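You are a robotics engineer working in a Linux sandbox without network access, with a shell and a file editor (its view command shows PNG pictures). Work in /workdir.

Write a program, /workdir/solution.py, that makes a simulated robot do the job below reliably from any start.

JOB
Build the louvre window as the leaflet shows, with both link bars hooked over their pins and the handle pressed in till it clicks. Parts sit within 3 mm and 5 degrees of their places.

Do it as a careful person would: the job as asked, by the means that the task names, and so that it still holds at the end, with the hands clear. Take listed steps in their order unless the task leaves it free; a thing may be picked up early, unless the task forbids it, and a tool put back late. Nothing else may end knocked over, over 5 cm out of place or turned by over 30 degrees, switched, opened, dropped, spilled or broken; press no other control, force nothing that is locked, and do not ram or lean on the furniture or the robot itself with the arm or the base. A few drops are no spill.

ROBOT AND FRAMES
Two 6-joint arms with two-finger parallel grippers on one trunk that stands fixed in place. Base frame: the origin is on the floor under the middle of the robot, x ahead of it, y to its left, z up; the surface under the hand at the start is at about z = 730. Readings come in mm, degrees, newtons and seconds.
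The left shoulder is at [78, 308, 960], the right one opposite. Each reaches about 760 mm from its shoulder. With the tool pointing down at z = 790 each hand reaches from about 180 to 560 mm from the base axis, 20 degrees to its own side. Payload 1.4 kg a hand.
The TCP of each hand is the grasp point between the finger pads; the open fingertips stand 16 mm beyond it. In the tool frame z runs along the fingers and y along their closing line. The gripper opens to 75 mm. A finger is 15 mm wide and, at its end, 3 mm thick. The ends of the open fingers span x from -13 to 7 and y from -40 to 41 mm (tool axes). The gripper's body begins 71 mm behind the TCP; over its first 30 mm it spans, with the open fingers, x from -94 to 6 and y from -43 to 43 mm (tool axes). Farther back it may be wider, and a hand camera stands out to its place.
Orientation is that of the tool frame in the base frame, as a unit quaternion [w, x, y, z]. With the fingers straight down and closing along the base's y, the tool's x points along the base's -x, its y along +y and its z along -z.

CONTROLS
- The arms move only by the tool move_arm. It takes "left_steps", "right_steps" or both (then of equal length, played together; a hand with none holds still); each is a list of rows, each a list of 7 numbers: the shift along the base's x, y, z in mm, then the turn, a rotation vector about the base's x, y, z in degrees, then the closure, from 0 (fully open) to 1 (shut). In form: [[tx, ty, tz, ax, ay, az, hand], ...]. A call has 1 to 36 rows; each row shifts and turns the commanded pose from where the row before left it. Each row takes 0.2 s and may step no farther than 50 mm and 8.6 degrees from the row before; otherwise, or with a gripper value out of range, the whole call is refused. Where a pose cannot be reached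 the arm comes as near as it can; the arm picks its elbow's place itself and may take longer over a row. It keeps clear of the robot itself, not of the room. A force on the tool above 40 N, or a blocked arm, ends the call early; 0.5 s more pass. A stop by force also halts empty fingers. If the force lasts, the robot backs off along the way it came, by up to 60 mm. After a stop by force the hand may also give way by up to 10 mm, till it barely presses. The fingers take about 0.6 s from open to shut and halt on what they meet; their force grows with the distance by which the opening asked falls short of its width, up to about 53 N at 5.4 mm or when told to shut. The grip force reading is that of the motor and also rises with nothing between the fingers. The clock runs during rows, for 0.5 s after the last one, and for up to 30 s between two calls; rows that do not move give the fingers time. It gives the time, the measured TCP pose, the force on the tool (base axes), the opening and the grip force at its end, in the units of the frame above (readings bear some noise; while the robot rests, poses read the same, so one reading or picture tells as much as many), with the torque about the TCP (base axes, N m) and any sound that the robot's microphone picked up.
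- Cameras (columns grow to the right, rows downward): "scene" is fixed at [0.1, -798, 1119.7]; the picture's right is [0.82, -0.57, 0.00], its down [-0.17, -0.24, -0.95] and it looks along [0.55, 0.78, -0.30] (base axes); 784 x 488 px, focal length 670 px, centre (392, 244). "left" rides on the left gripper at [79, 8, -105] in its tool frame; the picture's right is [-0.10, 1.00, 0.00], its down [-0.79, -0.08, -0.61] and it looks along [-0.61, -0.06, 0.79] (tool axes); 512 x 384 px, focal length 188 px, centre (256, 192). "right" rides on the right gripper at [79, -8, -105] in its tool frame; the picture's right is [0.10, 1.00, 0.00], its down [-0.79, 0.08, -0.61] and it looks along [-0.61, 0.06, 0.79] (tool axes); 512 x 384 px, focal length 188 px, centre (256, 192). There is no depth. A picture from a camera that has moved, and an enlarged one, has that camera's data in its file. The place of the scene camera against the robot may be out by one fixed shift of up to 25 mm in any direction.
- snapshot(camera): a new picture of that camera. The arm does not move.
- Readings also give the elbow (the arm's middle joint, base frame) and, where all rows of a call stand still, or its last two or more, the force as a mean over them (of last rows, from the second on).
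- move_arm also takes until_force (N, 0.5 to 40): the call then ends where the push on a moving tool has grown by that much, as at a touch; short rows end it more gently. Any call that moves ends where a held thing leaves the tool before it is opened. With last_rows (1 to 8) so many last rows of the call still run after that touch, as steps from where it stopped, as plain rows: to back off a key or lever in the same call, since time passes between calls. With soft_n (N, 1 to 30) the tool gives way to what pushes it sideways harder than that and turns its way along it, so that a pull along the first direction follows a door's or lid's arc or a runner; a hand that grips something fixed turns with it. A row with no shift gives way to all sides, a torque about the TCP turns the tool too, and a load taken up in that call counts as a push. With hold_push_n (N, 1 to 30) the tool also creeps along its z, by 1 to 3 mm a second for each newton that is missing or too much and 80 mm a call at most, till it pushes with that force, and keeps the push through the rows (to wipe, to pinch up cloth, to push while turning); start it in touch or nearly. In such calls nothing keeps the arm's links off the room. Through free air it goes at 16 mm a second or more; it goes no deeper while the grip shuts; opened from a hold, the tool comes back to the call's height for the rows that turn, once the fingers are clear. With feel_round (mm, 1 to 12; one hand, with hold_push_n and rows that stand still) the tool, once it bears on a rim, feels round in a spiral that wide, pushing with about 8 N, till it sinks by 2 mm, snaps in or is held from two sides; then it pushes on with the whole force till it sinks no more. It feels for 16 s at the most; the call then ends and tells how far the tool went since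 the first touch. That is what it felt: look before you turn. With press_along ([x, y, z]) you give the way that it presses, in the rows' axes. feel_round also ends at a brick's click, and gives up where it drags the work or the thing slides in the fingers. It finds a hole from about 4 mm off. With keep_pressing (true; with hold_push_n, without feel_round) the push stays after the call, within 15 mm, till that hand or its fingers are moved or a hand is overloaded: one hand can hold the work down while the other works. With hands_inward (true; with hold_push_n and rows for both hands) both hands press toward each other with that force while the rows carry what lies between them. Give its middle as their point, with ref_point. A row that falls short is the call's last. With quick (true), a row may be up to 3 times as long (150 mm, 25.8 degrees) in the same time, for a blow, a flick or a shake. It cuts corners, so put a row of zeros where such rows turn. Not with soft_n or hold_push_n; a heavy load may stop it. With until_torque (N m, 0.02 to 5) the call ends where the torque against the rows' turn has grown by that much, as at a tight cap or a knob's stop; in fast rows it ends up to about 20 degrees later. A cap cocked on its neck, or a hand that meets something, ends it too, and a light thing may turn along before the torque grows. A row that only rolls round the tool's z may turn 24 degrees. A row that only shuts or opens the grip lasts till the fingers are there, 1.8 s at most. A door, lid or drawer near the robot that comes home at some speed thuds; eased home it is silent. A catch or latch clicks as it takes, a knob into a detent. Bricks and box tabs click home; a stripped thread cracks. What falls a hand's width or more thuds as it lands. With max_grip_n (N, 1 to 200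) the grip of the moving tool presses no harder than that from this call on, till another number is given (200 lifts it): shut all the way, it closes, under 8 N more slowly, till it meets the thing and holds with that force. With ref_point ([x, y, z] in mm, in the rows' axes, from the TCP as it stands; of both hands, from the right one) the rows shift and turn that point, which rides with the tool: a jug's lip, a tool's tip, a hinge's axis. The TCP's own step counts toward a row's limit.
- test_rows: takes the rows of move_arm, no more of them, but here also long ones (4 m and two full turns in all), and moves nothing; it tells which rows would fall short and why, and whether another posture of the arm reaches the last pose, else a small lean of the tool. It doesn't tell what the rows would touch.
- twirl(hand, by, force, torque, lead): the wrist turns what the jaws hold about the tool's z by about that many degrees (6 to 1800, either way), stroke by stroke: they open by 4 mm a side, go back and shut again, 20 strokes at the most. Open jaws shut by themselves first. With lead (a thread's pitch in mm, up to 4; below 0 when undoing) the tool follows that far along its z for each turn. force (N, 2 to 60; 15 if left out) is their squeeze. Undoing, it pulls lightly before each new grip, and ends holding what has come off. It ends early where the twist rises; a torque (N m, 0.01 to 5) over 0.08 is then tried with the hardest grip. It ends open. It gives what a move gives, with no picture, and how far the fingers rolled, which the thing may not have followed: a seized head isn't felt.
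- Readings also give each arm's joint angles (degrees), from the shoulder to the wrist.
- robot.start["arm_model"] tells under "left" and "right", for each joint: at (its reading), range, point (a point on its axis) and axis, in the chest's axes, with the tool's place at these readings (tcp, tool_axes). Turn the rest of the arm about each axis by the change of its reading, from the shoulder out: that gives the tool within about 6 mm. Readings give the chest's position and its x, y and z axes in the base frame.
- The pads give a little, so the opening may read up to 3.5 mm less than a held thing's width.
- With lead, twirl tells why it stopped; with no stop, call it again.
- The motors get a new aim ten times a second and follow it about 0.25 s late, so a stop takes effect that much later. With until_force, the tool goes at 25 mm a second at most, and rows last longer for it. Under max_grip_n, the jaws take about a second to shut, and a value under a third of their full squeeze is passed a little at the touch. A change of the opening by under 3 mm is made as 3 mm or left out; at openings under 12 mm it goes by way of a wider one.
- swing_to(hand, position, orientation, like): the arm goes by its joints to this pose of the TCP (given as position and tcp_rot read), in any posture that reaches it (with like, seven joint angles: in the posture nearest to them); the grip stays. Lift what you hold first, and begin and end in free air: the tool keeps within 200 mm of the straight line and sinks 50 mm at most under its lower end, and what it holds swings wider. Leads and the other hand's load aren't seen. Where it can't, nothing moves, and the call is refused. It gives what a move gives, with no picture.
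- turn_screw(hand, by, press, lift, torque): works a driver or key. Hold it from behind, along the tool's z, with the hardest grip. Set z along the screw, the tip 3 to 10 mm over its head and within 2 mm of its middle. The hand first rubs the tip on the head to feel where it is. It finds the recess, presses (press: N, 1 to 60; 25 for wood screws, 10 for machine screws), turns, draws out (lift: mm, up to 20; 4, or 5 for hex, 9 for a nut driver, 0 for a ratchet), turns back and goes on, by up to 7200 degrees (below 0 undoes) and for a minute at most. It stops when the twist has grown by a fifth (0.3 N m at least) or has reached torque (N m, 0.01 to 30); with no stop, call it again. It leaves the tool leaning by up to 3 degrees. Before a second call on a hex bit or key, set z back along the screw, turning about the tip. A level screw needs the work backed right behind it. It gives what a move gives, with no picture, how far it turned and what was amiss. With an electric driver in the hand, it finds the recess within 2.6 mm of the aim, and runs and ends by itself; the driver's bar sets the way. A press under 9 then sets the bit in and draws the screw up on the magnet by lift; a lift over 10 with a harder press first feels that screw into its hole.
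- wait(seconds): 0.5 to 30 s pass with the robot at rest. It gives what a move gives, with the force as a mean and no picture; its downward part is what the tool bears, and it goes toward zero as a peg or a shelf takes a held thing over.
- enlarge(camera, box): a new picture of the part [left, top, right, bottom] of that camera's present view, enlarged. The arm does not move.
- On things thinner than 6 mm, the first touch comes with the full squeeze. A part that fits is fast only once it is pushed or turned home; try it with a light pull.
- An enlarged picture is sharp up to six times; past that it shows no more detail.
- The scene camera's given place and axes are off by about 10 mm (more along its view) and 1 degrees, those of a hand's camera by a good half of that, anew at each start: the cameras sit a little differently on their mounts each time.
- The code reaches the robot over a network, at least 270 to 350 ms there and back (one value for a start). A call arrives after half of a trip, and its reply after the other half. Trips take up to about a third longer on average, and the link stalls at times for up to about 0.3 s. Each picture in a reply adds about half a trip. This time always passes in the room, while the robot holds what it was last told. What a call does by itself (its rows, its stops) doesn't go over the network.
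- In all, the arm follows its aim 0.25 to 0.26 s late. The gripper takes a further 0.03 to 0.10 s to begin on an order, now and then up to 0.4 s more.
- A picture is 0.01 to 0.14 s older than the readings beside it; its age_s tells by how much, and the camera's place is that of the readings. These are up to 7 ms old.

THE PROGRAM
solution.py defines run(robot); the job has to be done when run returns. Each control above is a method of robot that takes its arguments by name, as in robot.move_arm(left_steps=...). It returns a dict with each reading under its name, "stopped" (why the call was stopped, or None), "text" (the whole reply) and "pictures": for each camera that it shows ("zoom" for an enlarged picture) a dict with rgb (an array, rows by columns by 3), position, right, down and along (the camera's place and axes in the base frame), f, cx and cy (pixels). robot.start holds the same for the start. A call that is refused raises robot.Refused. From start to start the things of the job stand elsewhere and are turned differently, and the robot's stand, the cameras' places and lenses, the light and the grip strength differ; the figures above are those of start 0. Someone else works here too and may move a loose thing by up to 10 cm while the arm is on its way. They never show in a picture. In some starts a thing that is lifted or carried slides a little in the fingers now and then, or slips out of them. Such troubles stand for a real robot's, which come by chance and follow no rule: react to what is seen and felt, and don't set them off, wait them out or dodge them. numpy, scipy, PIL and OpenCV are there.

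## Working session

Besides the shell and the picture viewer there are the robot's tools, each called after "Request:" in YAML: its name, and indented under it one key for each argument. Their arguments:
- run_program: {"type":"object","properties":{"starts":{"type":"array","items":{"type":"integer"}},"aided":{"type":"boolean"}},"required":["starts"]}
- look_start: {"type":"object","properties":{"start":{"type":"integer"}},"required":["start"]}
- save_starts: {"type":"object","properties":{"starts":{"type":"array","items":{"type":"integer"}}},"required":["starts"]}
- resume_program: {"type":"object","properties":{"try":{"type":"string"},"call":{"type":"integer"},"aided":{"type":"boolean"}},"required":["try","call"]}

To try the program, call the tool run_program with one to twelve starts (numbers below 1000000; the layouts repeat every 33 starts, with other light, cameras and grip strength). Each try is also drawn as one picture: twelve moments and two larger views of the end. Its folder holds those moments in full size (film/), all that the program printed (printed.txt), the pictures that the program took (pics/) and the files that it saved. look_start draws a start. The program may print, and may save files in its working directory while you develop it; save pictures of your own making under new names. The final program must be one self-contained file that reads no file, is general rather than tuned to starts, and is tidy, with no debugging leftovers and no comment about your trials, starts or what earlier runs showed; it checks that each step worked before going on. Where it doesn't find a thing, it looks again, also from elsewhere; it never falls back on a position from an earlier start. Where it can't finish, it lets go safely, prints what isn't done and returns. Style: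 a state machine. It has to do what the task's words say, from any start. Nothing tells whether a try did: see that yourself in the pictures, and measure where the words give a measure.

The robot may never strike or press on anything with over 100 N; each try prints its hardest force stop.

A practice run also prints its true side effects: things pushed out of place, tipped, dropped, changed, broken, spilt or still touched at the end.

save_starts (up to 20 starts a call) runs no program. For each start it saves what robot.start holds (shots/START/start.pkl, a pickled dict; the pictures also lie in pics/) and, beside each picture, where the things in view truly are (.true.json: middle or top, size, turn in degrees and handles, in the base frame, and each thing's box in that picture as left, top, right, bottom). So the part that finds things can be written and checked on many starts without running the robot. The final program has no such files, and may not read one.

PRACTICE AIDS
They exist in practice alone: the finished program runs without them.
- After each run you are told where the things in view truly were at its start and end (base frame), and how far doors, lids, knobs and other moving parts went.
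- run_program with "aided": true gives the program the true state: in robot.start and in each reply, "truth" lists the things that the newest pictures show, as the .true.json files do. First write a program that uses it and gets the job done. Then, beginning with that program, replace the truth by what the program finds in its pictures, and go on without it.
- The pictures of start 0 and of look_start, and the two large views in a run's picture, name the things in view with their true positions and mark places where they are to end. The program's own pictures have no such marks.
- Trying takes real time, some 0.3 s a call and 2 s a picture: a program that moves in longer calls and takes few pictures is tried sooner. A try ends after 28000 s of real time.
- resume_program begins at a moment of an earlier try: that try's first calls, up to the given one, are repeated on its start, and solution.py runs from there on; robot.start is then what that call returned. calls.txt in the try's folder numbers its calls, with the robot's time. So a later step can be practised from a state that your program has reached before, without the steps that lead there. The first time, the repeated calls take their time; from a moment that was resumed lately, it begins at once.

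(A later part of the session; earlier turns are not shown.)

View /workdir/tmp/s1.png

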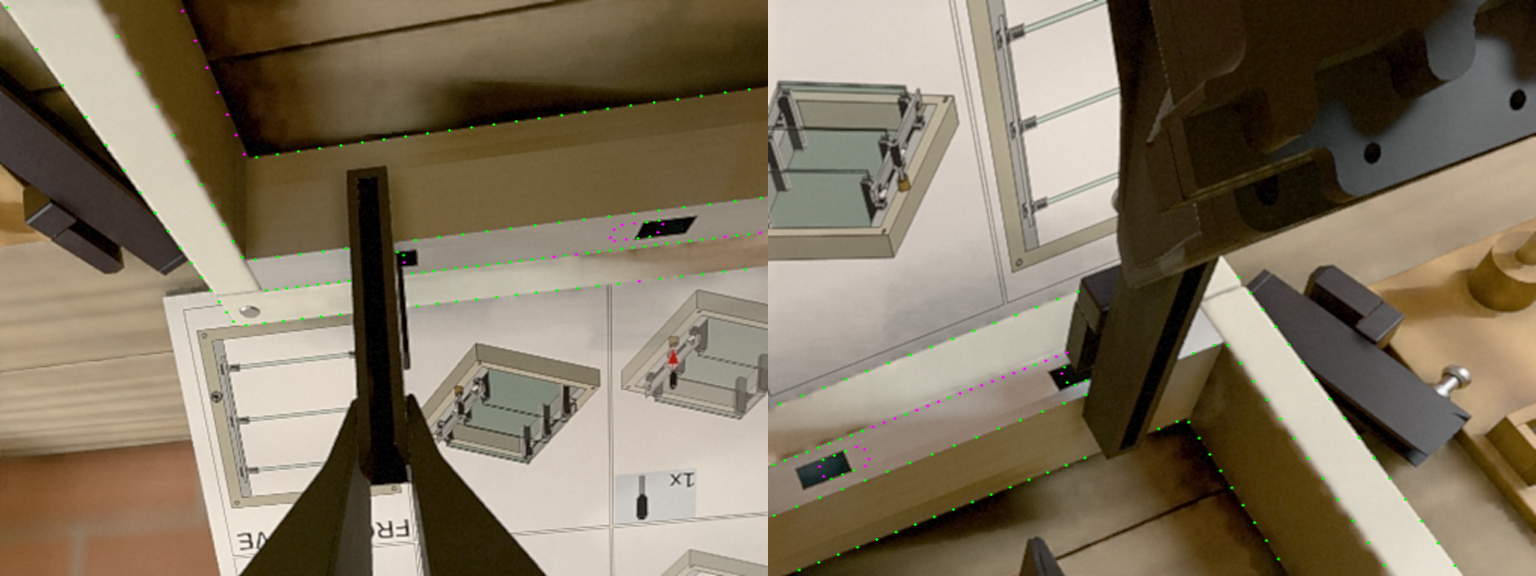

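```bash
cd /workdir; wc -l src/*; ls; ls runs | tail -20
```

```text
   252 src/a_geometry.py
   102 src/b_models.py
   182 src/c_arm.py
   433 src/d_vision.py
   360 src/e_motion.py
   299 src/f_scene.py
   282 src/g_plans.py
   280 src/h_skills.py
   166 src/i_machine.py
  2356 total
build.py
dev
pics
probe1.py
probe2.py
probe3.py
probe4.py
probe5.py
probe6.py
probe7.py
runs
shots
solution.py
src
start0
tmp
018_start41
018_start42
018_start43
018_start44
018_start45
018_start46
018_start47
019_start36
019_start57
020_start36
020_start57
021_start36
022_start36
023_start36
024_start36
025_start36
026_start48
026_start49
026_start53
026_start56
```

```bash
cd /workdir; cat src/a_geometry.py src/b_models.py
```

```text
"""Builds the louvre window: six clips, three slats, two link bars and the handle, in the leaflet's order.

The hand cameras find the frame, and every sight of it also calibrates the arms. Each part is found by fitting
its model to the pictures, picked up, passed from hand to hand where reach or grip call for it, lined up by
eye and pressed home. Lengths are in mm, angles in degrees; a pose is a 4 x 4 matrix in the base frame.
"""
import collections
import copy
import functools
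import itertools
import re

import cv2
import numpy as np
from scipy.sparse.csgraph import dijkstra
from scipy.spatial import ConvexHull
from scipy.spatial.distance import cdist
from scipy.spatial.transform import Rotation
from scipy.special import expit

TABLE = 730.0
UP = np.array([0.0, 0.0, 1.0])


class Setback(Exception):
    """A step did not work; the state machine decides how to go on."""


# ---------------------------------------------------------------- geometry

def norm(v):
    return np.linalg.norm(v, axis=-1)


def unit(v):
    v = np.asarray(v, float)
    return v / (norm(v)[..., None] + 1e-12)


def pose(R=np.eye(3), p=(0, 0, 0)):
    T = np.zeros(np.broadcast_shapes(np.shape(R)[:-2], np.shape(p)[:-1]) + (4, 4))
    T[..., :3, :3], T[..., :3, 3], T[..., 3, 3] = R, p, 1
    return T


def shift(x, y, z):
    return pose(p=np.stack(np.broadcast_arrays(x, y, z), -1))


def turn(axis, degrees):
    """Turns about "x", "y" or "z", as poses."""
    k, a = "xyz".index(axis), np.radians(degrees)
    i, j = (k + 1) % 3, (k + 2) % 3
    T = np.zeros(np.shape(a) + (4, 4))
    T[..., k, k] = T[..., 3, 3] = 1
    T[..., i, i] = T[..., j, j] = np.cos(a)
    T[..., j, i], T[..., i, j] = np.sin(a), -np.sin(a)
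    return T


def inv(T):
    R = np.swapaxes(T[..., :3, :3], -1, -2)
    return pose(R, -(R @ T[..., :3, 3:])[..., 0])


def put(T, points):
    """Points given in the axes of a pose (or of several), in the outer axes."""
    points = np.asarray(points, float)
    origin = T[..., :3, 3] if points.ndim == 1 else T[..., None, :3, 3]
    return points @ np.swapaxes(T[..., :3, :3], -1, -2) + origin


def nudge(T, step, about=None):
    """The pose shifted by step[:3] and turned by the rotation vector step[3:]."""
    step = np.asarray(step, float)
    about = T[..., :3, 3] if about is None else about
    R = Rotation.from_rotvec(step[..., 3:].reshape(-1, 3), degrees=True).as_matrix().reshape(step.shape[:-1] + (3, 3))
    return pose(R @ T[..., :3, :3], about + (R @ (T[..., :3, 3] - about)[..., None])[..., 0] + step[..., :3])


def gap(A, B):
    """The step that nudges B onto A."""
    R = A[..., :3, :3] @ np.swapaxes(B[..., :3, :3], -1, -2)
    spin = Rotation.from_matrix(R.reshape(-1, 3, 3)).as_rotvec(degrees=True).reshape(R.shape[:-1])
    return np.concatenate([A[..., :3, 3] - B[..., :3, 3], spin], -1)


def heading(z, x, p=(0, 0, 0)):
    """Poses with this z axis whose x axis is as near to x as it can be."""
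    z = unit(z)
    y = unit(np.cross(z, x))
    return pose(np.stack(np.broadcast_arrays(np.cross(y, z), y, z), -1), p)


def grid(*axes):
    """All combinations of the given values, as one array for each."""
    return [a.ravel().astype(float) for a in np.meshgrid(*axes, indexing="ij")]


def block(x, y, z):
    return np.stack(grid(x, y, z), -1)


def rod(axis, centre, rings, sides=24):
    """Corners of a round body along "x" or "z"; rings are (place on the axis, radius)."""
    a = np.arange(sides) * 2 * np.pi / sides
    corners = np.vstack([np.c_[centre[0] + r * np.cos(a), centre[1] + r * np.sin(a), np.full(sides, h)]
                         for h, r in rings])
    return corners[:, [2, 0, 1]] if axis == "x" else corners


def beads(a, b, radius, spacing=None):
    """Balls (x, y, z, radius) in a row from a to b."""
    count = int(np.ceil(norm(np.subtract(b, a)) / (spacing or radius))) + 1
    return np.c_[np.linspace(a, b, count), np.full(count, radius)]


def carry(T, balls):
    centres = put(T, balls[..., :3])
    return np.concatenate([centres, np.broadcast_to(balls[..., 3:], centres.shape[:-1] + (1,))], -1)


def spiral(count):
    """Directions spread evenly over the sphere."""
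    z, a = np.linspace(-1, 1, 2 * count + 1)[1::2], np.arange(count) * np.pi * (3 - np.sqrt(5))
    return np.c_[np.sqrt(1 - z ** 2) * np.cos(a), np.sqrt(1 - z ** 2) * np.sin(a), z]


DIRECTIONS = spiral(240)


class Shape:
    """A body made of convex solids, with points along its edges and along lines drawn on its faces.

    Boxes and balls stand for it where clearances are reckoned; its spots show its colour from any side.
    """

    def __init__(self, solids, spacing, lines=(), boxes=None, balls=None, colour=None, spots=None):
        self.solids, self.balls = [np.asarray(corners, float) for corners in solids], balls
        self.colour, self.spots = colour, spots
        self.boxes = np.array([[np.min(c, 0), np.max(c, 0)] for c in boxes or self.solids])
        self.corners = block(*np.c_[self.boxes[:, 0].min(0), self.boxes[:, 1].max(0)])
        self.centre = self.corners.mean(0)
        self.radius = norm(np.vstack(self.solids) - self.centre).max()
        self.planes, rows = [], []
        for k, corners in enumerate(self.solids):
            hull = ConvexHull(corners)
            faces = hull.equations
            self.planes.append(faces[np.unique(faces.round(5), axis=0, return_index=True)[1]])
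            for i, (triangle, neighbours) in enumerate(zip(hull.simplices, hull.neighbors)):
                for corner, j in enumerate(neighbours):
                    cosine = faces[i, :3] @ faces[j, :3]
                    if j > i and cosine < 0.99999:
                        a, b = corners[np.delete(triangle, corner)]
                        rows += self.along(a, b, spacing, faces[i, :3], faces[j, :3], cosine > 0.9, k)
        for line, normal in lines:
            for a, b in zip(line[:-1], line[1:]):
                rows += self.along(np.array(a, float), np.array(b, float), spacing / 2, normal, normal, False, -1)
        rows = np.array(rows)
        points, one, two = rows[:, :3], rows[:, 6:9], rows[:, 9:12]
        buried = self.holds(points + 0.05 * unit(one + two))
        for a, b in ((one, two), (two, one)):
            beside = points + 0.2 * unit(b - a * np.sum(a * b, 1, keepdims=True))
            buried |= self.holds(beside - 0.004 * a) & ~self.holds(beside + 0.004 * a) & (rows[:, 13] >= 0)
        rows = rows[~buried]
        self.points, self.tangents, self.normals = rows[:, :3], rows[:, 3:6], rows[:, 6:12].reshape(-1, 2, 3)
        self.round, self.solid, self.length = rows[:, 12] > 0, rows[:, 13].astype(int), rows[:, 14]
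        self.weight = np.ones(len(rows))

    @staticmethod
    def along(a, b, spacing, one, two, is_round, solid):
        length = norm(b - a)
        n = max(1, round(length / spacing))
        return [[*(a + (b - a) * (i + 0.5) / n), *unit(b - a), *one, *two, is_round, solid, length / n]
                for i in range(n)]

    def holds(self, points):
        return np.any([(points @ E[:, :3].T + E[:, 3] < 0).all(1) for E in self.planes], 0)

    def hides(self, eye, points):
        """Which of the points the body hides from the eye."""
        hidden, rays = np.zeros(len(points), bool), points - eye
        end = 1 - 0.3 / norm(rays)
        for E in self.planes:
            slope = rays @ E[:, :3].T
            t = -(E[:, :3] @ eye + E[:, 3] + 0.02) / np.where(np.abs(slope) < 1e-9, 1e-9, slope)
            hidden |= np.where(slope < 0, t, 0).max(1, initial=0) < np.minimum(np.where(slope < 0, 9, t).min(1), end)
        return hidden

    def seen(self, eye):
        """The edge points that the eye sees, and which of them lie on a rim."""
        facing = np.einsum("nj,nkj->nk", eye - self.points, self.normals) > 0
        rim = facing[:, 0] != facing[:, 1]
        index = np.flatnonzero(np.where(self.round, rim, facing.any(1)))
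        index = index[~self.hides(eye, self.points[index])]
        return index, rim[index]

    def aspects(self):
        """For each direction: points spread over the edges seen from there, the way across each, and if it is outermost."""
        rows = []
        for direction in DIRECTIONS:
            eye = self.centre + direction * max(250, 2 * self.radius)
            index, _ = self.seen(eye)
            points, rays = self.points[index], unit(self.points[index] - eye)
            across = np.cross(self.tangents[index], rays)
            length = self.length[index] * norm(across)
            across = unit(across) * np.where(np.sum(across * self.normals[index].sum(1), 1) < 0, -1, 1)[:, None]
            outer = ~self.hides(eye, points + 2 * across + 0.5 * self.radius * rays)
            way = np.cumsum(length * np.where(outer, 1, 0.4))
            rows.append(np.c_[points, across, outer][np.searchsorted(way, np.linspace(0, way[-1], 145)[1::2])])
        return np.array(rows, np.float32)


class Thing:
    """A shape at a pose. A part notes how well it was seen, its failed picks, and its place in the frame once seated."""

    def __init__(self, shape, T):
        self.shape, self.T, self.merit, self.failures, self.seat = shape, T, 0.0, 0, None

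    @property
    def centre(self):
        return put(self.T, self.shape.centre)

    @property
    def balls(self):
        return carry(self.T, self.shape.balls)

    @property
    def corners(self):
        return put(self.T, self.shape.corners)

    def distance(self, points):
        """How far the points lie outside the thing's boxes."""
        local, least = np.moveaxis(put(inv(self.T), points), -1, 0).astype(np.float32, order="C"), np.inf
        for low, high in self.shape.boxes.astype(np.float32):
            x, y, z = (np.maximum(a - along, along - b) for a, along, b in zip(low, local, high))
            outside = np.sqrt(np.maximum(x, 0) ** 2 + np.maximum(y, 0) ** 2 + np.maximum(z, 0) ** 2)
            least = np.minimum(least, outside + np.minimum(np.maximum(np.maximum(x, y), z), 0))
        return least

    def clearance(self, balls, most=30.0):
        """The least distance to each set of balls, up to a bound."""
        flat, corners = balls.reshape(-1, 4), self.corners
        near = np.flatnonzero(flat[:, 2] - flat[:, 3] < corners[:, 2].max() + most)
        for k in (1, 0):
            near = near[np.abs(flat[near, k] - corners[:, k].mean()) < np.ptp(corners[:, k]) / 2 + flat[near, 3] + most]
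        room = np.full(balls.shape[:-2], most, float)
        np.minimum.at(room.reshape(-1), near // balls.shape[-2], self.distance(flat[near, :3]) - flat[near, 3])
        return room


# ---------------------------------------------------------------- the parts, each in its own axes

JAMB, SOCKET_X, SOCKET_PITCH, FRAME_TOP = 107.0, 119.0, 88.0, 45.0
BUSH, BUSH_TOP = (139.0, -44.0), 62.0
PIN_Z, NOTCH_TOP, BAR_X, HANDLE_Z, BOSS = 76.0, 17.0, 115.3, 45.7, (92.0, 0.0)


def loop(x, y, z):
    return [(x[0], y[0], z), (x[1], y[0], z), (x[1], y[1], z), (x[0], y[1], z), (x[0], y[0], z)], UP


def frame_shape():
    """Origin on the table under its middle, +x toward the jamb with the bush."""
    high = (0, FRAME_TOP)
    solids = [block((s * 128, s * 150), (-153, 153), high) for s in (-1, 1)]
    solids += [block((-128, 128), (s * 135, s * 153), high) for s in (-1, 1)]
    solids += [block((s * 110, s * 128), (-135, 135), high) for s in (-1, 1)]
    solids += [rod("z", BUSH, [(FRAME_TOP, 9.5), (BUSH_TOP, 9.5)])]
    lines = [loop((x - 4, x + 4), (y - 8, y + 8), FRAME_TOP)
             for x in (-SOCKET_X, SOCKET_X) for y in (-SOCKET_PITCH, 0, SOCKET_PITCH)]
    lines += [([(s * 128, -135, FRAME_TOP), (s * 128, 135, FRAME_TOP)], UP) for s in (-1, 1)]
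    hole = rod("z", BUSH, [(BUSH_TOP, 5)], 12)
    shape = Shape(solids, 8, lines + [(np.vstack([hole, hole[:1]]), UP)])
    shape.weight[(shape.solid < 0) & (np.abs(np.abs(shape.points[:, 0]) - SOCKET_X) < 5)] = 3
    return shape


def frame_marks():
    """Pairs of spots at the height of the frame's top, the first lighter than the second, with their weights."""
    rows = [(x, y + side, x, y, 4) for x in (-SOCKET_X, SOCKET_X) for y in (-SOCKET_PITCH, 0, SOCKET_PITCH)
            for side in (-22, 22)]
    for s, t in itertools.product((-1, 1), np.linspace(-1, 1, 8)):
        rows += [(s * 143, t * 140, s * 157, t * 140, 1), (s * 117, t * 115, s * 103, t * 115, 1),
                 (t * 140, s * 146, t * 140, s * 160, 1), (t * 95, s * 142, t * 95, s * 128, 1)]
    rows = np.array(rows, float)
    return np.c_[np.vstack([rows[:, :2], rows[:, 2:4]]), np.full(2 * len(rows), FRAME_TOP)], rows[:, 4]


def clip_shape():
    """Origin at the foot, z up the channel, +x toward the tongue and the pin."""
    solids = [block((-16.5, 2.5), (s * 3, s * 6), (3.5, 84)) for s in (-1, 1)]
    solids += [np.vstack([block((-16.5, 2.5), (s * 3, s * 6), [84]), block((-16.5, 2.5), (s * 5.5, s * 6), [90])])
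               for s in (-1, 1)]
    solids += [block((-0.5, 2.5), (-3, 3), (3.5, 90)), block((-16.5, 2.5), (-6, 6), (0, 3.5)),
               block((2.5, 16), (-8, 8), (40, 50)),
               np.vstack([block((8, 16), (-8, 8), (18, 40)), block((10, 14), (-6, 6), [14])]),
               *(rod("x", (0, PIN_Z), [(a, r), (b, r)], 16) for a, b, r in ((2.5, 5, 5), (5, 11.5, 3), (11.5, 14, 5)))]
    boxes = [block((-16.5, 2.5), (-6, 6), (0, 90)), block((2.5, 16), (-8, 8), (14, 50)),
             block((2.5, 14), (-5, 5), (71, 81))]
    balls = [beads((x, 0, 5), (x, 0, 85), 6.3) for x in (-11, -3)] + [beads((9, 0, 20), (9, 0, 43), 8.5), (9, 0, 76, 6)]
    spots = np.vstack([block((-12, -2), [0], np.linspace(5, 85, 8)), block([12], [0], (22, 33, 45))])
    return Shape(solids, 3, boxes=boxes, balls=np.vstack(balls), colour="dark", spots=spots)


def slat_shape():
    """Origin in the middle of the lower edge, x along it."""
    x, z = grid(np.linspace(-101, 101, 25), np.linspace(4, 96, 12))
    return Shape([block((-105.5, 105.5), (-2.5, 2.5), (0, 100))], 6, balls=np.c_[x, 0 * x, z, 0 * x + 4],
                 colour="green", spots=block(np.linspace(-100, 100, 9), [0], (30, 65, 99)))


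def bar_shape():
    """Origin in the middle of the notched edge, x along it."""
    stops = np.array([-111.2, -SOCKET_PITCH, 0, SOCKET_PITCH, 111.2])
    teeth = [np.vstack([block((a + 3.2, b - 3.2), (-2, 2), (4.5, NOTCH_TOP)), block((a + 6, b - 6), (-1, 1), [0])])
             for a, b in zip(stops[:-1], stops[1:])]
    balls = np.vstack([beads((-105, 0, z), (105, 0, z), 3.5, 7) for z in (3.5, 12, 20.5)])
    return Shape([block((-108, 108), (-2, 2), (NOTCH_TOP, 24)), *teeth], 4, boxes=[block((-108, 108), (-2, 2), (0, 24))],
                 balls=balls, colour="gleaming", spots=block(np.linspace(-105, 105, 22), [0], [24]))


def handle_shape():
    """Origin at the end of the shank, z toward the grip."""
    solids = [rod("z", (0, 0), rings) for rings in ([(0, 4), (35, 4)], [(35, 4.5), (41, 8), (70, 8.8), (79, 6)])]
    balls = np.vstack([beads((0, 0, 4), (0, 0, 36), 4.2), beads((0, 0, 44), (0, 0, 71), 9)])
    return Shape(solids, 3, balls=balls, colour="dark", spots=block((-3, 3), (-3, 3), (43, 53, 63, 74)))


def tray_shape():
    """Origin on the table, x toward the boss that holds the handle."""
    spots = list(itertools.product((-90, -30, 30), (-32, 32)))
    pockets = [block((x - 11.5, x + 11.5), (y - 14, y + 14), (6, 18)) for x, y in spots]
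    return Shape([block((-108, 115), (-50, 50), (0, 6)), *pockets, rod("z", BOSS, [(6, 12), (22, 12)])], 5,
                 [loop((x - 6.5, x + 6.5), (y - 9.5, y + 9.5), 18) for x, y in spots],
                 colour="orange", spots=block(np.linspace(-100, 107, 8), (-43, 0, 43), [6]))


def leaflet_shape():
    """A board that leans back; origin in the middle of its foot, x away from the reader."""
    x, y = grid(np.linspace(8, 124, 5), np.linspace(-196, 196, 8))
    steps = [block((z / 2, 195), (-210, 210), (z, z + 14)) for z in range(0, 255, 14)]
    return Shape([np.vstack([block((0, 2), (-210, 210), [0]), block((132, 134), (-210, 210), [265])])], 10,
                 boxes=steps, colour="pale", spots=np.c_[x, y, 2 * x])


CLIP, SLAT, BAR, HANDLE, TRAY = clip_shape(), slat_shape(), bar_shape(), handle_shape(), tray_shape()
FRAME, LEAFLET = frame_shape(), leaflet_shape()
RACKS = {BAR: Shape([block((x - 10, x + 10), (-20, 20), (0, 14)) for x in (-45, 45)], 20),
         SLAT: Shape([block((x - 14, x + 14), (-28, 28), (0, 40)) for x in (-65, 65)], 20)}
FRAME_MARKS, FRAME_WEIGHTS = frame_marks()
```

```bash
cd /workdir; cat src/c_arm.py; cat src/d_vision.py | head -150
```

```text
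# ---------------------------------------------------------------- the arms

UPPER_ARM, FOREARM, WRIST, ELBOW_BEND = 264.0, 252.24, 73.9, 13.76
WRIST_TO_TCP = np.array([44.0, 0.0, 166.3])
JOINT_LOW = np.array([-148, -88, 2, -88, 2, -118.0])
JOINT_HIGH = np.array([173, 118, 175, 88, 178, 118.0])
STIFFNESS = np.array([80, 80, 80, 10, 10, 10.0])
FULL_OPENING, SHUT = 75.0, 1.5
PLATFORM_CORNER = np.array([169.0, 425.0, 861.0])
FINGER_Z = (-50, -42, -32, -26, -13, -6, 16)
FINGER_BACK = (-100, -80, -55, -48, -33, -27, -7)
FINGER_THICKNESS = (24, 20, 15, 12, 8.5, 7, 3)
LINK_BALLS = (beads((0, 0, 60), (0, 0, UPPER_ARM), 42),
              beads((0, 0, 0), (0, 0, FOREARM - 40), 46),
              np.vstack([beads((0, 0, 0), (0, 0, WRIST), 38), beads((-25, 0, WRIST), (-70, 0, WRIST), 37)]))
PALM_BALLS = np.vstack([beads((-44, 0, -100), (-44, 0, -170), 32), beads((0, 0, -125), (70, 0, -125), 8)]
                       + [beads((-84, y, -68), (-10, y, -68), 20) for y in (-24, 0, 24)] + [(88, y, -122, 19) for y in (-8, 8)])


def finger_balls():
    """Balls that fill the finger on the tool's +y side, with its pad at y = 0."""
    rows, z = [], 14.3
    while z > FINGER_Z[0]:
        r = np.interp(z, FINGER_Z, FINGER_THICKNESS) / 2
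        rows.append(beads((6.5 - r, r, z), (np.interp(z, FINGER_Z, FINGER_BACK) + 1.3 * r, r, z), r + 0.3, 2 * r))
        z -= 1.9 * r
    rib = beads((3, 0, -8), (3, 0, -64), 4.5, 8)
    rib[:, 1] = np.interp(rib[:, 2], FINGER_Z, FINGER_THICKNESS) - 3
    return np.vstack([*rows, rib, beads((-4, 12, -58), (-88, 12, -58), 13, 21)])


def fingertips(opening):
    """The ends of both fingers, in the tool's axes."""
    tip = np.vstack([block((-4.5, 5.5), (0, 2.5), [15.1]), block((-17, 6.5), (0, 4.8), [0])]) + [0, opening / 2, 0]
    shape = Shape([tip, tip * [1, -1, 1]], 1)
    shape.weight[shape.points[:, 2] < 1] = 0
    return shape


FINGER_BALLS = finger_balls()


def hand_balls(opening):
    """The gripper and its camera as balls in the tool's axes, for one opening or several."""
    finger = FINGER_BALLS + np.multiply.outer(opening, [[0, 0.5, 0, 0]])
    palm = np.broadcast_to(PALM_BALLS, np.shape(opening) + PALM_BALLS.shape)
    return np.concatenate([finger, finger * [1, -1, 1, 1], palm], -2)


def camera_pose(picture):
    axes = np.array([picture["right"], picture["down"], picture["along"]]).T
    return pose(Rotation.from_matrix(axes).as_matrix(), picture["position"])


class Arm:
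    """One arm: its kinematics, the errors of its readings, and what it holds.

    Plans are made in true joint angles; the motors' readings differ from those by an offset and a sag.
    The errors are: six joint offsets, the sag of two wrist joints, five for the base and six for the camera.
    """

    def __init__(self, side, start):
        self.side, self.sign = side, 1 if side == "right" else -1
        self.drawn_base = shift(60, -300 * self.sign, start["chest position"][2])
        self.errors = np.zeros(19)
        self.held, self.closure = None, 0.0
        self.read(start)
        self.aim = self.motors.copy()
        self.lens = start["pictures"][side]
        self.drawn_mount = inv(self.fk(self.motors, self.drawn_base)) @ camera_pose(self.lens)

    def base(self, errors=None):
        return nudge(self.drawn_base, (self.errors if errors is None else errors)[..., 8:13] @ np.eye(5, 6))

    def links(self, q, base=None):
        """Poses of the upper arm, forearm, wrist and tool."""
        q = np.moveaxis(q, -1, 0)
        base = self.base() if base is None else base
        upper = base @ turn("z", self.sign * q[0]) @ shift(20, 0, 0) @ turn("y", q[1])
        fore = upper @ shift(0, 0, UPPER_ARM) @ turn("y", q[2] - ELBOW_BEND)
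        wrist = fore @ shift(0, 0, FOREARM) @ turn("y", q[3] + ELBOW_BEND)
        roll = turn("x", self.sign * (q[4] - 90)) @ turn("z", self.sign * q[5])
        return upper, fore, wrist, wrist @ shift(0, 0, WRIST) @ roll @ shift(*WRIST_TO_TCP)

    def fk(self, q, base=None):
        return self.links(q, base)[3]

    def ik(self, T, margin=2.0):
        """Joint angles for tool poses; NaN where the arm can't get there with this many degrees to spare."""
        T = inv(self.base()) @ T
        wrist = put(T, -WRIST_TO_TCP)
        azimuth = np.degrees(np.arctan2(wrist[..., 1], wrist[..., 0]))
        M = turn("z", -azimuth) @ T
        pitch = np.arctan2(M[..., 0, 2], M[..., 2, 2]) % (2 * np.pi)
        out = norm(wrist[..., :2]) - 20 - WRIST * np.sin(pitch)
        up = wrist[..., 2] - WRIST * np.cos(pitch)
        cosine = (out ** 2 + up ** 2 - UPPER_ARM ** 2 - FOREARM ** 2) / (2 * UPPER_ARM * FOREARM)
        bend = np.arccos(np.clip(cosine, -1, 1))
        lift = np.arctan2(out, up) - np.arctan2(FOREARM * np.sin(bend), UPPER_ARM + FOREARM * np.cos(bend))
        q = np.degrees(np.stack([self.sign * np.radians(azimuth), lift, bend, pitch - lift - bend,
                                 self.sign * np.arcsin(np.clip(-M[..., 1, 2], -1, 1)),
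                                 self.sign * np.arctan2(M[..., 1, 0], M[..., 1, 1])], -1))
        q += [0, 0, ELBOW_BEND, -ELBOW_BEND, 90, 0]
        return np.where((self.room(q) > margin)[..., None], q, np.nan)

    def room(self, q):
        """Degrees left to the nearest joint limit, or to a nearly straight elbow."""
        motors = q - self.errors[:6]
        limits = np.minimum(motors - JOINT_LOW, JOINT_HIGH - motors).min(-1)
        return np.minimum(limits, (motors[..., 2] - ELBOW_BEND - 14) / 2)

    def gravity(self, q):
        """Rough torques (N m) of the arm's weight on its joints."""
        a, b, c = (np.radians(q[..., 1:k].sum(-1) - bend) for k, bend in ((2, 0), (3, ELBOW_BEND), (4, 0)))
        side = np.radians(q[..., 4] - 90)
        wrist = np.sin(c) * (0.96 + 0.48 * np.cos(side))
        elbow = wrist + 5.1 * np.sin(b)
        return np.stack([0 * a, elbow + 8.2 * np.sin(a), elbow, wrist, -0.48 * np.sin(side) * np.cos(c), 0 * a], -1)

    def deflection(self, q, errors=None):
        """True joint angles less the motors' readings."""
        errors = self.errors if errors is None else errors
        return errors[..., :6] + errors[..., 6:8] @ np.eye(6)[3:5] * self.gravity(q)

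    def friction(self, q):
        """Degrees by which each joint trails its command."""
        return [0.12, 0.25, 0.2, 0.28, 0.33, 0.2] + np.abs(self.gravity(q)) * [0, 0.06, 0.035, 0, 0, 0]

    def yielding(self, q, force, point):
        """Degrees by which the commands have to lead the joints for a force (N) at a point that rides with the tool."""
        tool = self.fk(q)[..., None, :, :]
        moved = self.fk(q[..., None, :] + 0.01 * np.eye(6)) @ inv(tool) @ pose(p=point)[..., None, :, :]
        levers = np.degrees(moved[..., :3, 3] - point[..., None, :]) / 10
        return np.degrees(levers @ force / STIFFNESS)

    def mount(self, errors=None):
        return self.drawn_mount @ nudge(np.eye(4), (self.errors if errors is None else errors)[..., 13:])

    def camera(self, motors, errors=None):
        return self.fk(motors + self.deflection(motors, errors), self.base(errors)) @ self.mount(errors)

    @property
    def q(self):
        return self.motors + self.deflection(self.motors)

    @property
    def tool(self):
        return self.fk(self.q)

    def read(self, reply):
        """Takes over the readings; the finer pose reading sharpens the joint angles."""
        q = np.delete(reply[self.side + "_joint angles"], 2)
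        axes = Rotation.from_quat(np.roll(reply[self.side + "_tcp_rot"], -1)).as_matrix()
        T, trust = self.fk(q, self.drawn_base), np.array([1, 1, 1, 1.6, 1.6, 1.6]) / 0.1
        J = gap(self.fk(q + 0.01 * np.eye(6), self.drawn_base), T).T * trust[:, None] / 0.01
        miss = gap(pose(axes, reply[self.side + "_position"]), T) * trust
        self.motors = q + np.linalg.solve(J.T @ J + np.eye(6) / 0.04 ** 2, J.T @ miss)
        self.opening = reply[self.side + "_width"]
        self.force = np.array(reply.get(self.side + "_mean force", reply[self.side + "_contact_force"]))
        if self.held:
            self.held.T = self.tool @ self.grip

    def balls(self, q, opening):
        """Upper arm, forearm, wrist and hand as balls, in this order."""
        return np.concatenate([carry(T, balls) for T, balls in
                               zip(self.links(q), [*LINK_BALLS, hand_balls(opening)])], -2)

    def own_room(self, q, balls):
        """The least distance from the wrist, the hand and its load to the arm's own base, upper arm and forearm.

        The robot also keeps the hand off its platform, going by the motors' readings.
        """
        upper, fore = (T[..., None, :3, 3] for T in self.links(q)[:2])
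        palm = put(self.fk(q - self.deflection(q), self.drawn_base), PALM_BALLS[:, :3])
        room = ((np.abs(palm) - PLATFORM_CORNER).max(-1) - PALM_BALLS[:, 3]).min(-1)
        balls = balls[..., len(LINK_BALLS[0]) + len(LINK_BALLS[1]):, :]
        for a, b in ((self.base()[:3, 3] - 100 * UP, upper), (upper, fore)):
            share = np.clip(np.sum((balls[..., :3] - a) * unit(b - a), -1) / norm(b - a), 0, 1)
            room = np.minimum(room, (norm(balls[..., :3] - a - share[..., None] * (b - a)) - balls[..., 3]).min(-1) - 51)
        return room


# ---------------------------------------------------------------- fitting models to pictures

CAMERA_DOUBT = np.array([1.0, 1.0, 1.0, 0.2, 0.2, 0.2])


def sample(image, pixels):
    flat = pixels.astype(np.float32).reshape(len(pixels), -1, 2)
    values = cv2.remap(image, flat[..., 0], flat[..., 1], cv2.INTER_LINEAR, borderMode=cv2.BORDER_REPLICATE)
    return values.reshape(pixels.shape[:-1] + image.shape[2:])


class View:
    """A hand camera's picture, with the camera's pose and the depth at which the robot blocks each pixel."""

    def __init__(self, picture, arm, balls):
        self.arm, self.motors, self.rgb = arm, arm.motors, picture["rgb"]
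        self.f, self.c = picture["f"], np.array([picture["cx"], picture["cy"]]) - 0.5
        self.T, self.masks = arm.camera(self.motors), {}
        self.blocked = np.full(self.rgb.shape[:2], 9999, np.uint16)
        centres, radii = put(inv(self.T), balls[:, :3]), balls[:, 3] * 1.05 + 1
        ahead = (centres[:, 2] > 5) & (norm(centres) > 1.3 * radii)
        centres, radii = centres[ahead], radii[ahead]
        widths = radii / np.sqrt(1 - (radii / norm(centres)) ** 2)
        rims = put(heading(centres, [1, 0, 0]), rod("z", (0, 0), [(0, 1)], 12)) * widths[:, None, None]
        rims += centres[:, None]
        corners = np.clip(rims[..., :2] / np.maximum(rims[..., 2:], 2) * self.f + self.c, -9000, 9000)
        depths = norm(centres) - radii
        for k in np.argsort(-depths):
            cv2.fillConvexPoly(self.blocked, corners[k].round().astype(np.int32), int(depths[k]))

    @property
    def eye(self):
        return self.T[:3, 3]

    @property
    def image(self):
        return self.rgb.astype(np.float32)

    def pixels(self, points):
        local = (points - self.eye) @ self.T[:3, :3]
        return local[..., :2] / np.maximum(local[..., 2:], 1) * self.f + self.c

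    def probe(self, image, poses, points):
        """The image's values at the points of a thing, for each of its poses; NaN outside the picture."""
        lens = np.array([[self.f, 0, self.c[0], 0], [0, self.f, self.c[1], 0], [0, 0, 1, 0]]) @ inv(self.T)
        points, values = np.swapaxes(points, -1, -2).astype(np.float32), []
        for k in range(0, len(poses), 2000):
            M = (lens @ poses[k:k + 2000]).astype(np.float32)
            x, y, z = np.swapaxes(M[..., :3] @ (points[k:k + 2000] if points.ndim == 3 else points) + M[..., 3:], 0, 1)
            z = np.maximum(z, 1)
            values.append(cv2.remap(image, x / z, y / z, cv2.INTER_LINEAR, borderValue=(np.nan,) * 4))
        return np.concatenate(values) if values else np.zeros((0, points.shape[-1]))

    def likeness(self, colour):
        """How well each pixel fits a colour, from 0 to 1; the wood in the picture sets the scale."""
        if colour not in self.masks:
            self.masks[colour] = self.mask(colour)
        return self.masks[colour]

    def mask(self, colour):
        red, green, blue = np.moveaxis(cv2.GaussianBlur(self.image, (0, 0), 0.8) + 1, -1, 0)
        wood = (red - blue > 0.2 * green) & (green > 50)
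        wood |= wood.sum() < 500
        warmth, light = (red - blue) / max(np.percentile((red - blue)[wood], 45), 25), green / np.median(green[wood])
        if colour == "dark":
            return expit((0.5 + 2 * np.maximum(0.45 - light, 0) - np.abs(warmth)) / 0.06) * expit((1.2 - light) / 0.08)
        if colour == "pale":
            return expit((0.6 - warmth / light) / 0.1) * expit((red / np.median(red[wood]) - 0.85) / 0.06)
        if colour == "orange":
            return expit((warmth / light - 1.35) / 0.12)
        if colour == "green":
            return expit((1.08 - red / green) / 0.03) * expit((0.97 - blue / green) / 0.02)
        size = 2 * int(6 * self.f / (self.eye[2] - TABLE)) + 3
        return expit((cv2.morphologyEx(blue, cv2.MORPH_TOPHAT, np.ones((size, size))) - 22) / 6) * expit((0.8 - warmth) / 0.1)

    def without(self, things):
        """The same view with what these things cover left out."""
        view = copy.copy(self)
        view.blocked = self.blocked.copy()
        for thing in things:
            for corners in thing.shape.solids:
                corners = put(thing.T, corners)
                depth = (corners - self.eye) @ self.T[:3, 2] - 20
                cuts = [a + (b - a) * u / (u - v) for a, u in zip(corners[depth > 0], depth[depth > 0])
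                        for b, v in zip(corners[depth <= 0], depth[depth <= 0])]
                if depth.max() > 0:
                    pixels = self.pixels(np.vstack([corners[depth > 0], *cuts])).round().astype(np.int32)
                    cv2.fillConvexPoly(view.blocked, cv2.convexHull(pixels), 0)
        return view

    def unblocked(self, image):
        """The image with NaN where the robot is in the way."""
        image = image.astype(np.float32)
        image[self.blocked < 9999] = np.nan
        return image

    def rays(self, pixels):
        return unit(np.concatenate([(pixels - self.c) / self.f, np.ones(pixels.shape[:-1] + (1,))], -1)
                    @ self.T[:3, :3].T)

    def shows(self, points, pixels=None):
        """Which points lie in the picture and are not behind the robot."""
        pixels = self.pixels(points) if pixels is None else pixels
        inside = ((pixels > 2) & (pixels < np.array(self.blocked.shape[::-1]) - 3)).all(-1)
        inside &= (points - self.eye) @ self.T[:3, 2] > 20
        index = np.where(inside[..., None], pixels, 0).round().astype(int)
        return inside & (self.blocked[index[..., 1], index[..., 0]] > norm(points - self.eye))


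class Outline:
    """The edge points of a thing that a view should show, and where it does show edges near them."""

    def __init__(self, view, thing, others=()):
        shape, T = thing.shape, thing.T
        index, rim = shape.seen(put(inv(T), view.eye))
        points = put(T, shape.points[index])
        keep = view.shows(points)
        for other in others:
            if other is not thing and keep.any():
                offset, rays = other.centre - view.eye, unit(points - view.eye)
                near = keep & (offset @ offset - (rays @ offset) ** 2 < other.shape.radius ** 2)
                keep[near] = ~other.shape.hides(put(inv(other.T), view.eye), put(inv(other.T), points[near]))
        self.view, self.thing, self.index, self.rim = view, thing, index[keep], rim[keep]
        self.weight = shape.weight[self.index]
        self.project()

    def project(self):
        view, shape, T = self.view, self.thing.shape, self.thing.T
        self.points = put(T, shape.points[self.index])
        self.pixels = view.pixels(self.points)
        along = view.pixels(self.points + shape.tangents[self.index] @ T[:3, :3].T) - self.pixels
        outward = view.pixels(self.points + unit(shape.normals[self.index].sum(1)) @ T[:3, :3].T) - self.pixels
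        self.normals = unit(along)[:, ::-1] * [-1, 1]
        self.normals *= np.where(np.sum(outward * self.normals, 1) < 0, -1, 1)[:, None]
        self.scale = view.f / np.maximum((self.points - view.eye) @ view.T[:3, 2], 20)
        self.length = norm(along) * shape.length[self.index]

    def search(self, image, reach):
        """Finds the best edge within reach (mm) across each point: its offset in pixels and its strength."""
        self.reach = reach = max(1.5, reach * np.median(self.scale))
        step = max(0.5, reach / 16)
        offsets = np.arange(-np.ceil(reach / step) - 2, np.ceil(reach / step) + 3) * step
        along = self.normals[:, ::-1] * [-1, 1] * np.clip(self.length, 1, 9)[:, None] / 3
        across = self.pixels[:, None] + offsets[:, None] * self.normals[:, None]
        profile = sum(sample(image, across + k * along[:, None]) for k in (-1, 0, 1)) / 3
        slope = norm(profile[:, 2:] - profile[:, :-2]) * (4.6 / np.sqrt(profile.mean((1, 2)) + 4))[:, None]
        slope[:, 1:-1] = slope[:, 1:-1] / 2 + (slope[:, 2:] + slope[:, :-2]) / 4
        a, b, c = slope[:, :-2], slope[:, 1:-1], slope[:, 2:]
        merit = ((b >= a) & (b > c) & (b > 2.5)) * np.minimum(b, 25) ** 0.7 * np.exp(-(offsets[2:-2] / reach) ** 2)
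        best = np.arange(len(merit)), merit.argmax(1)
```

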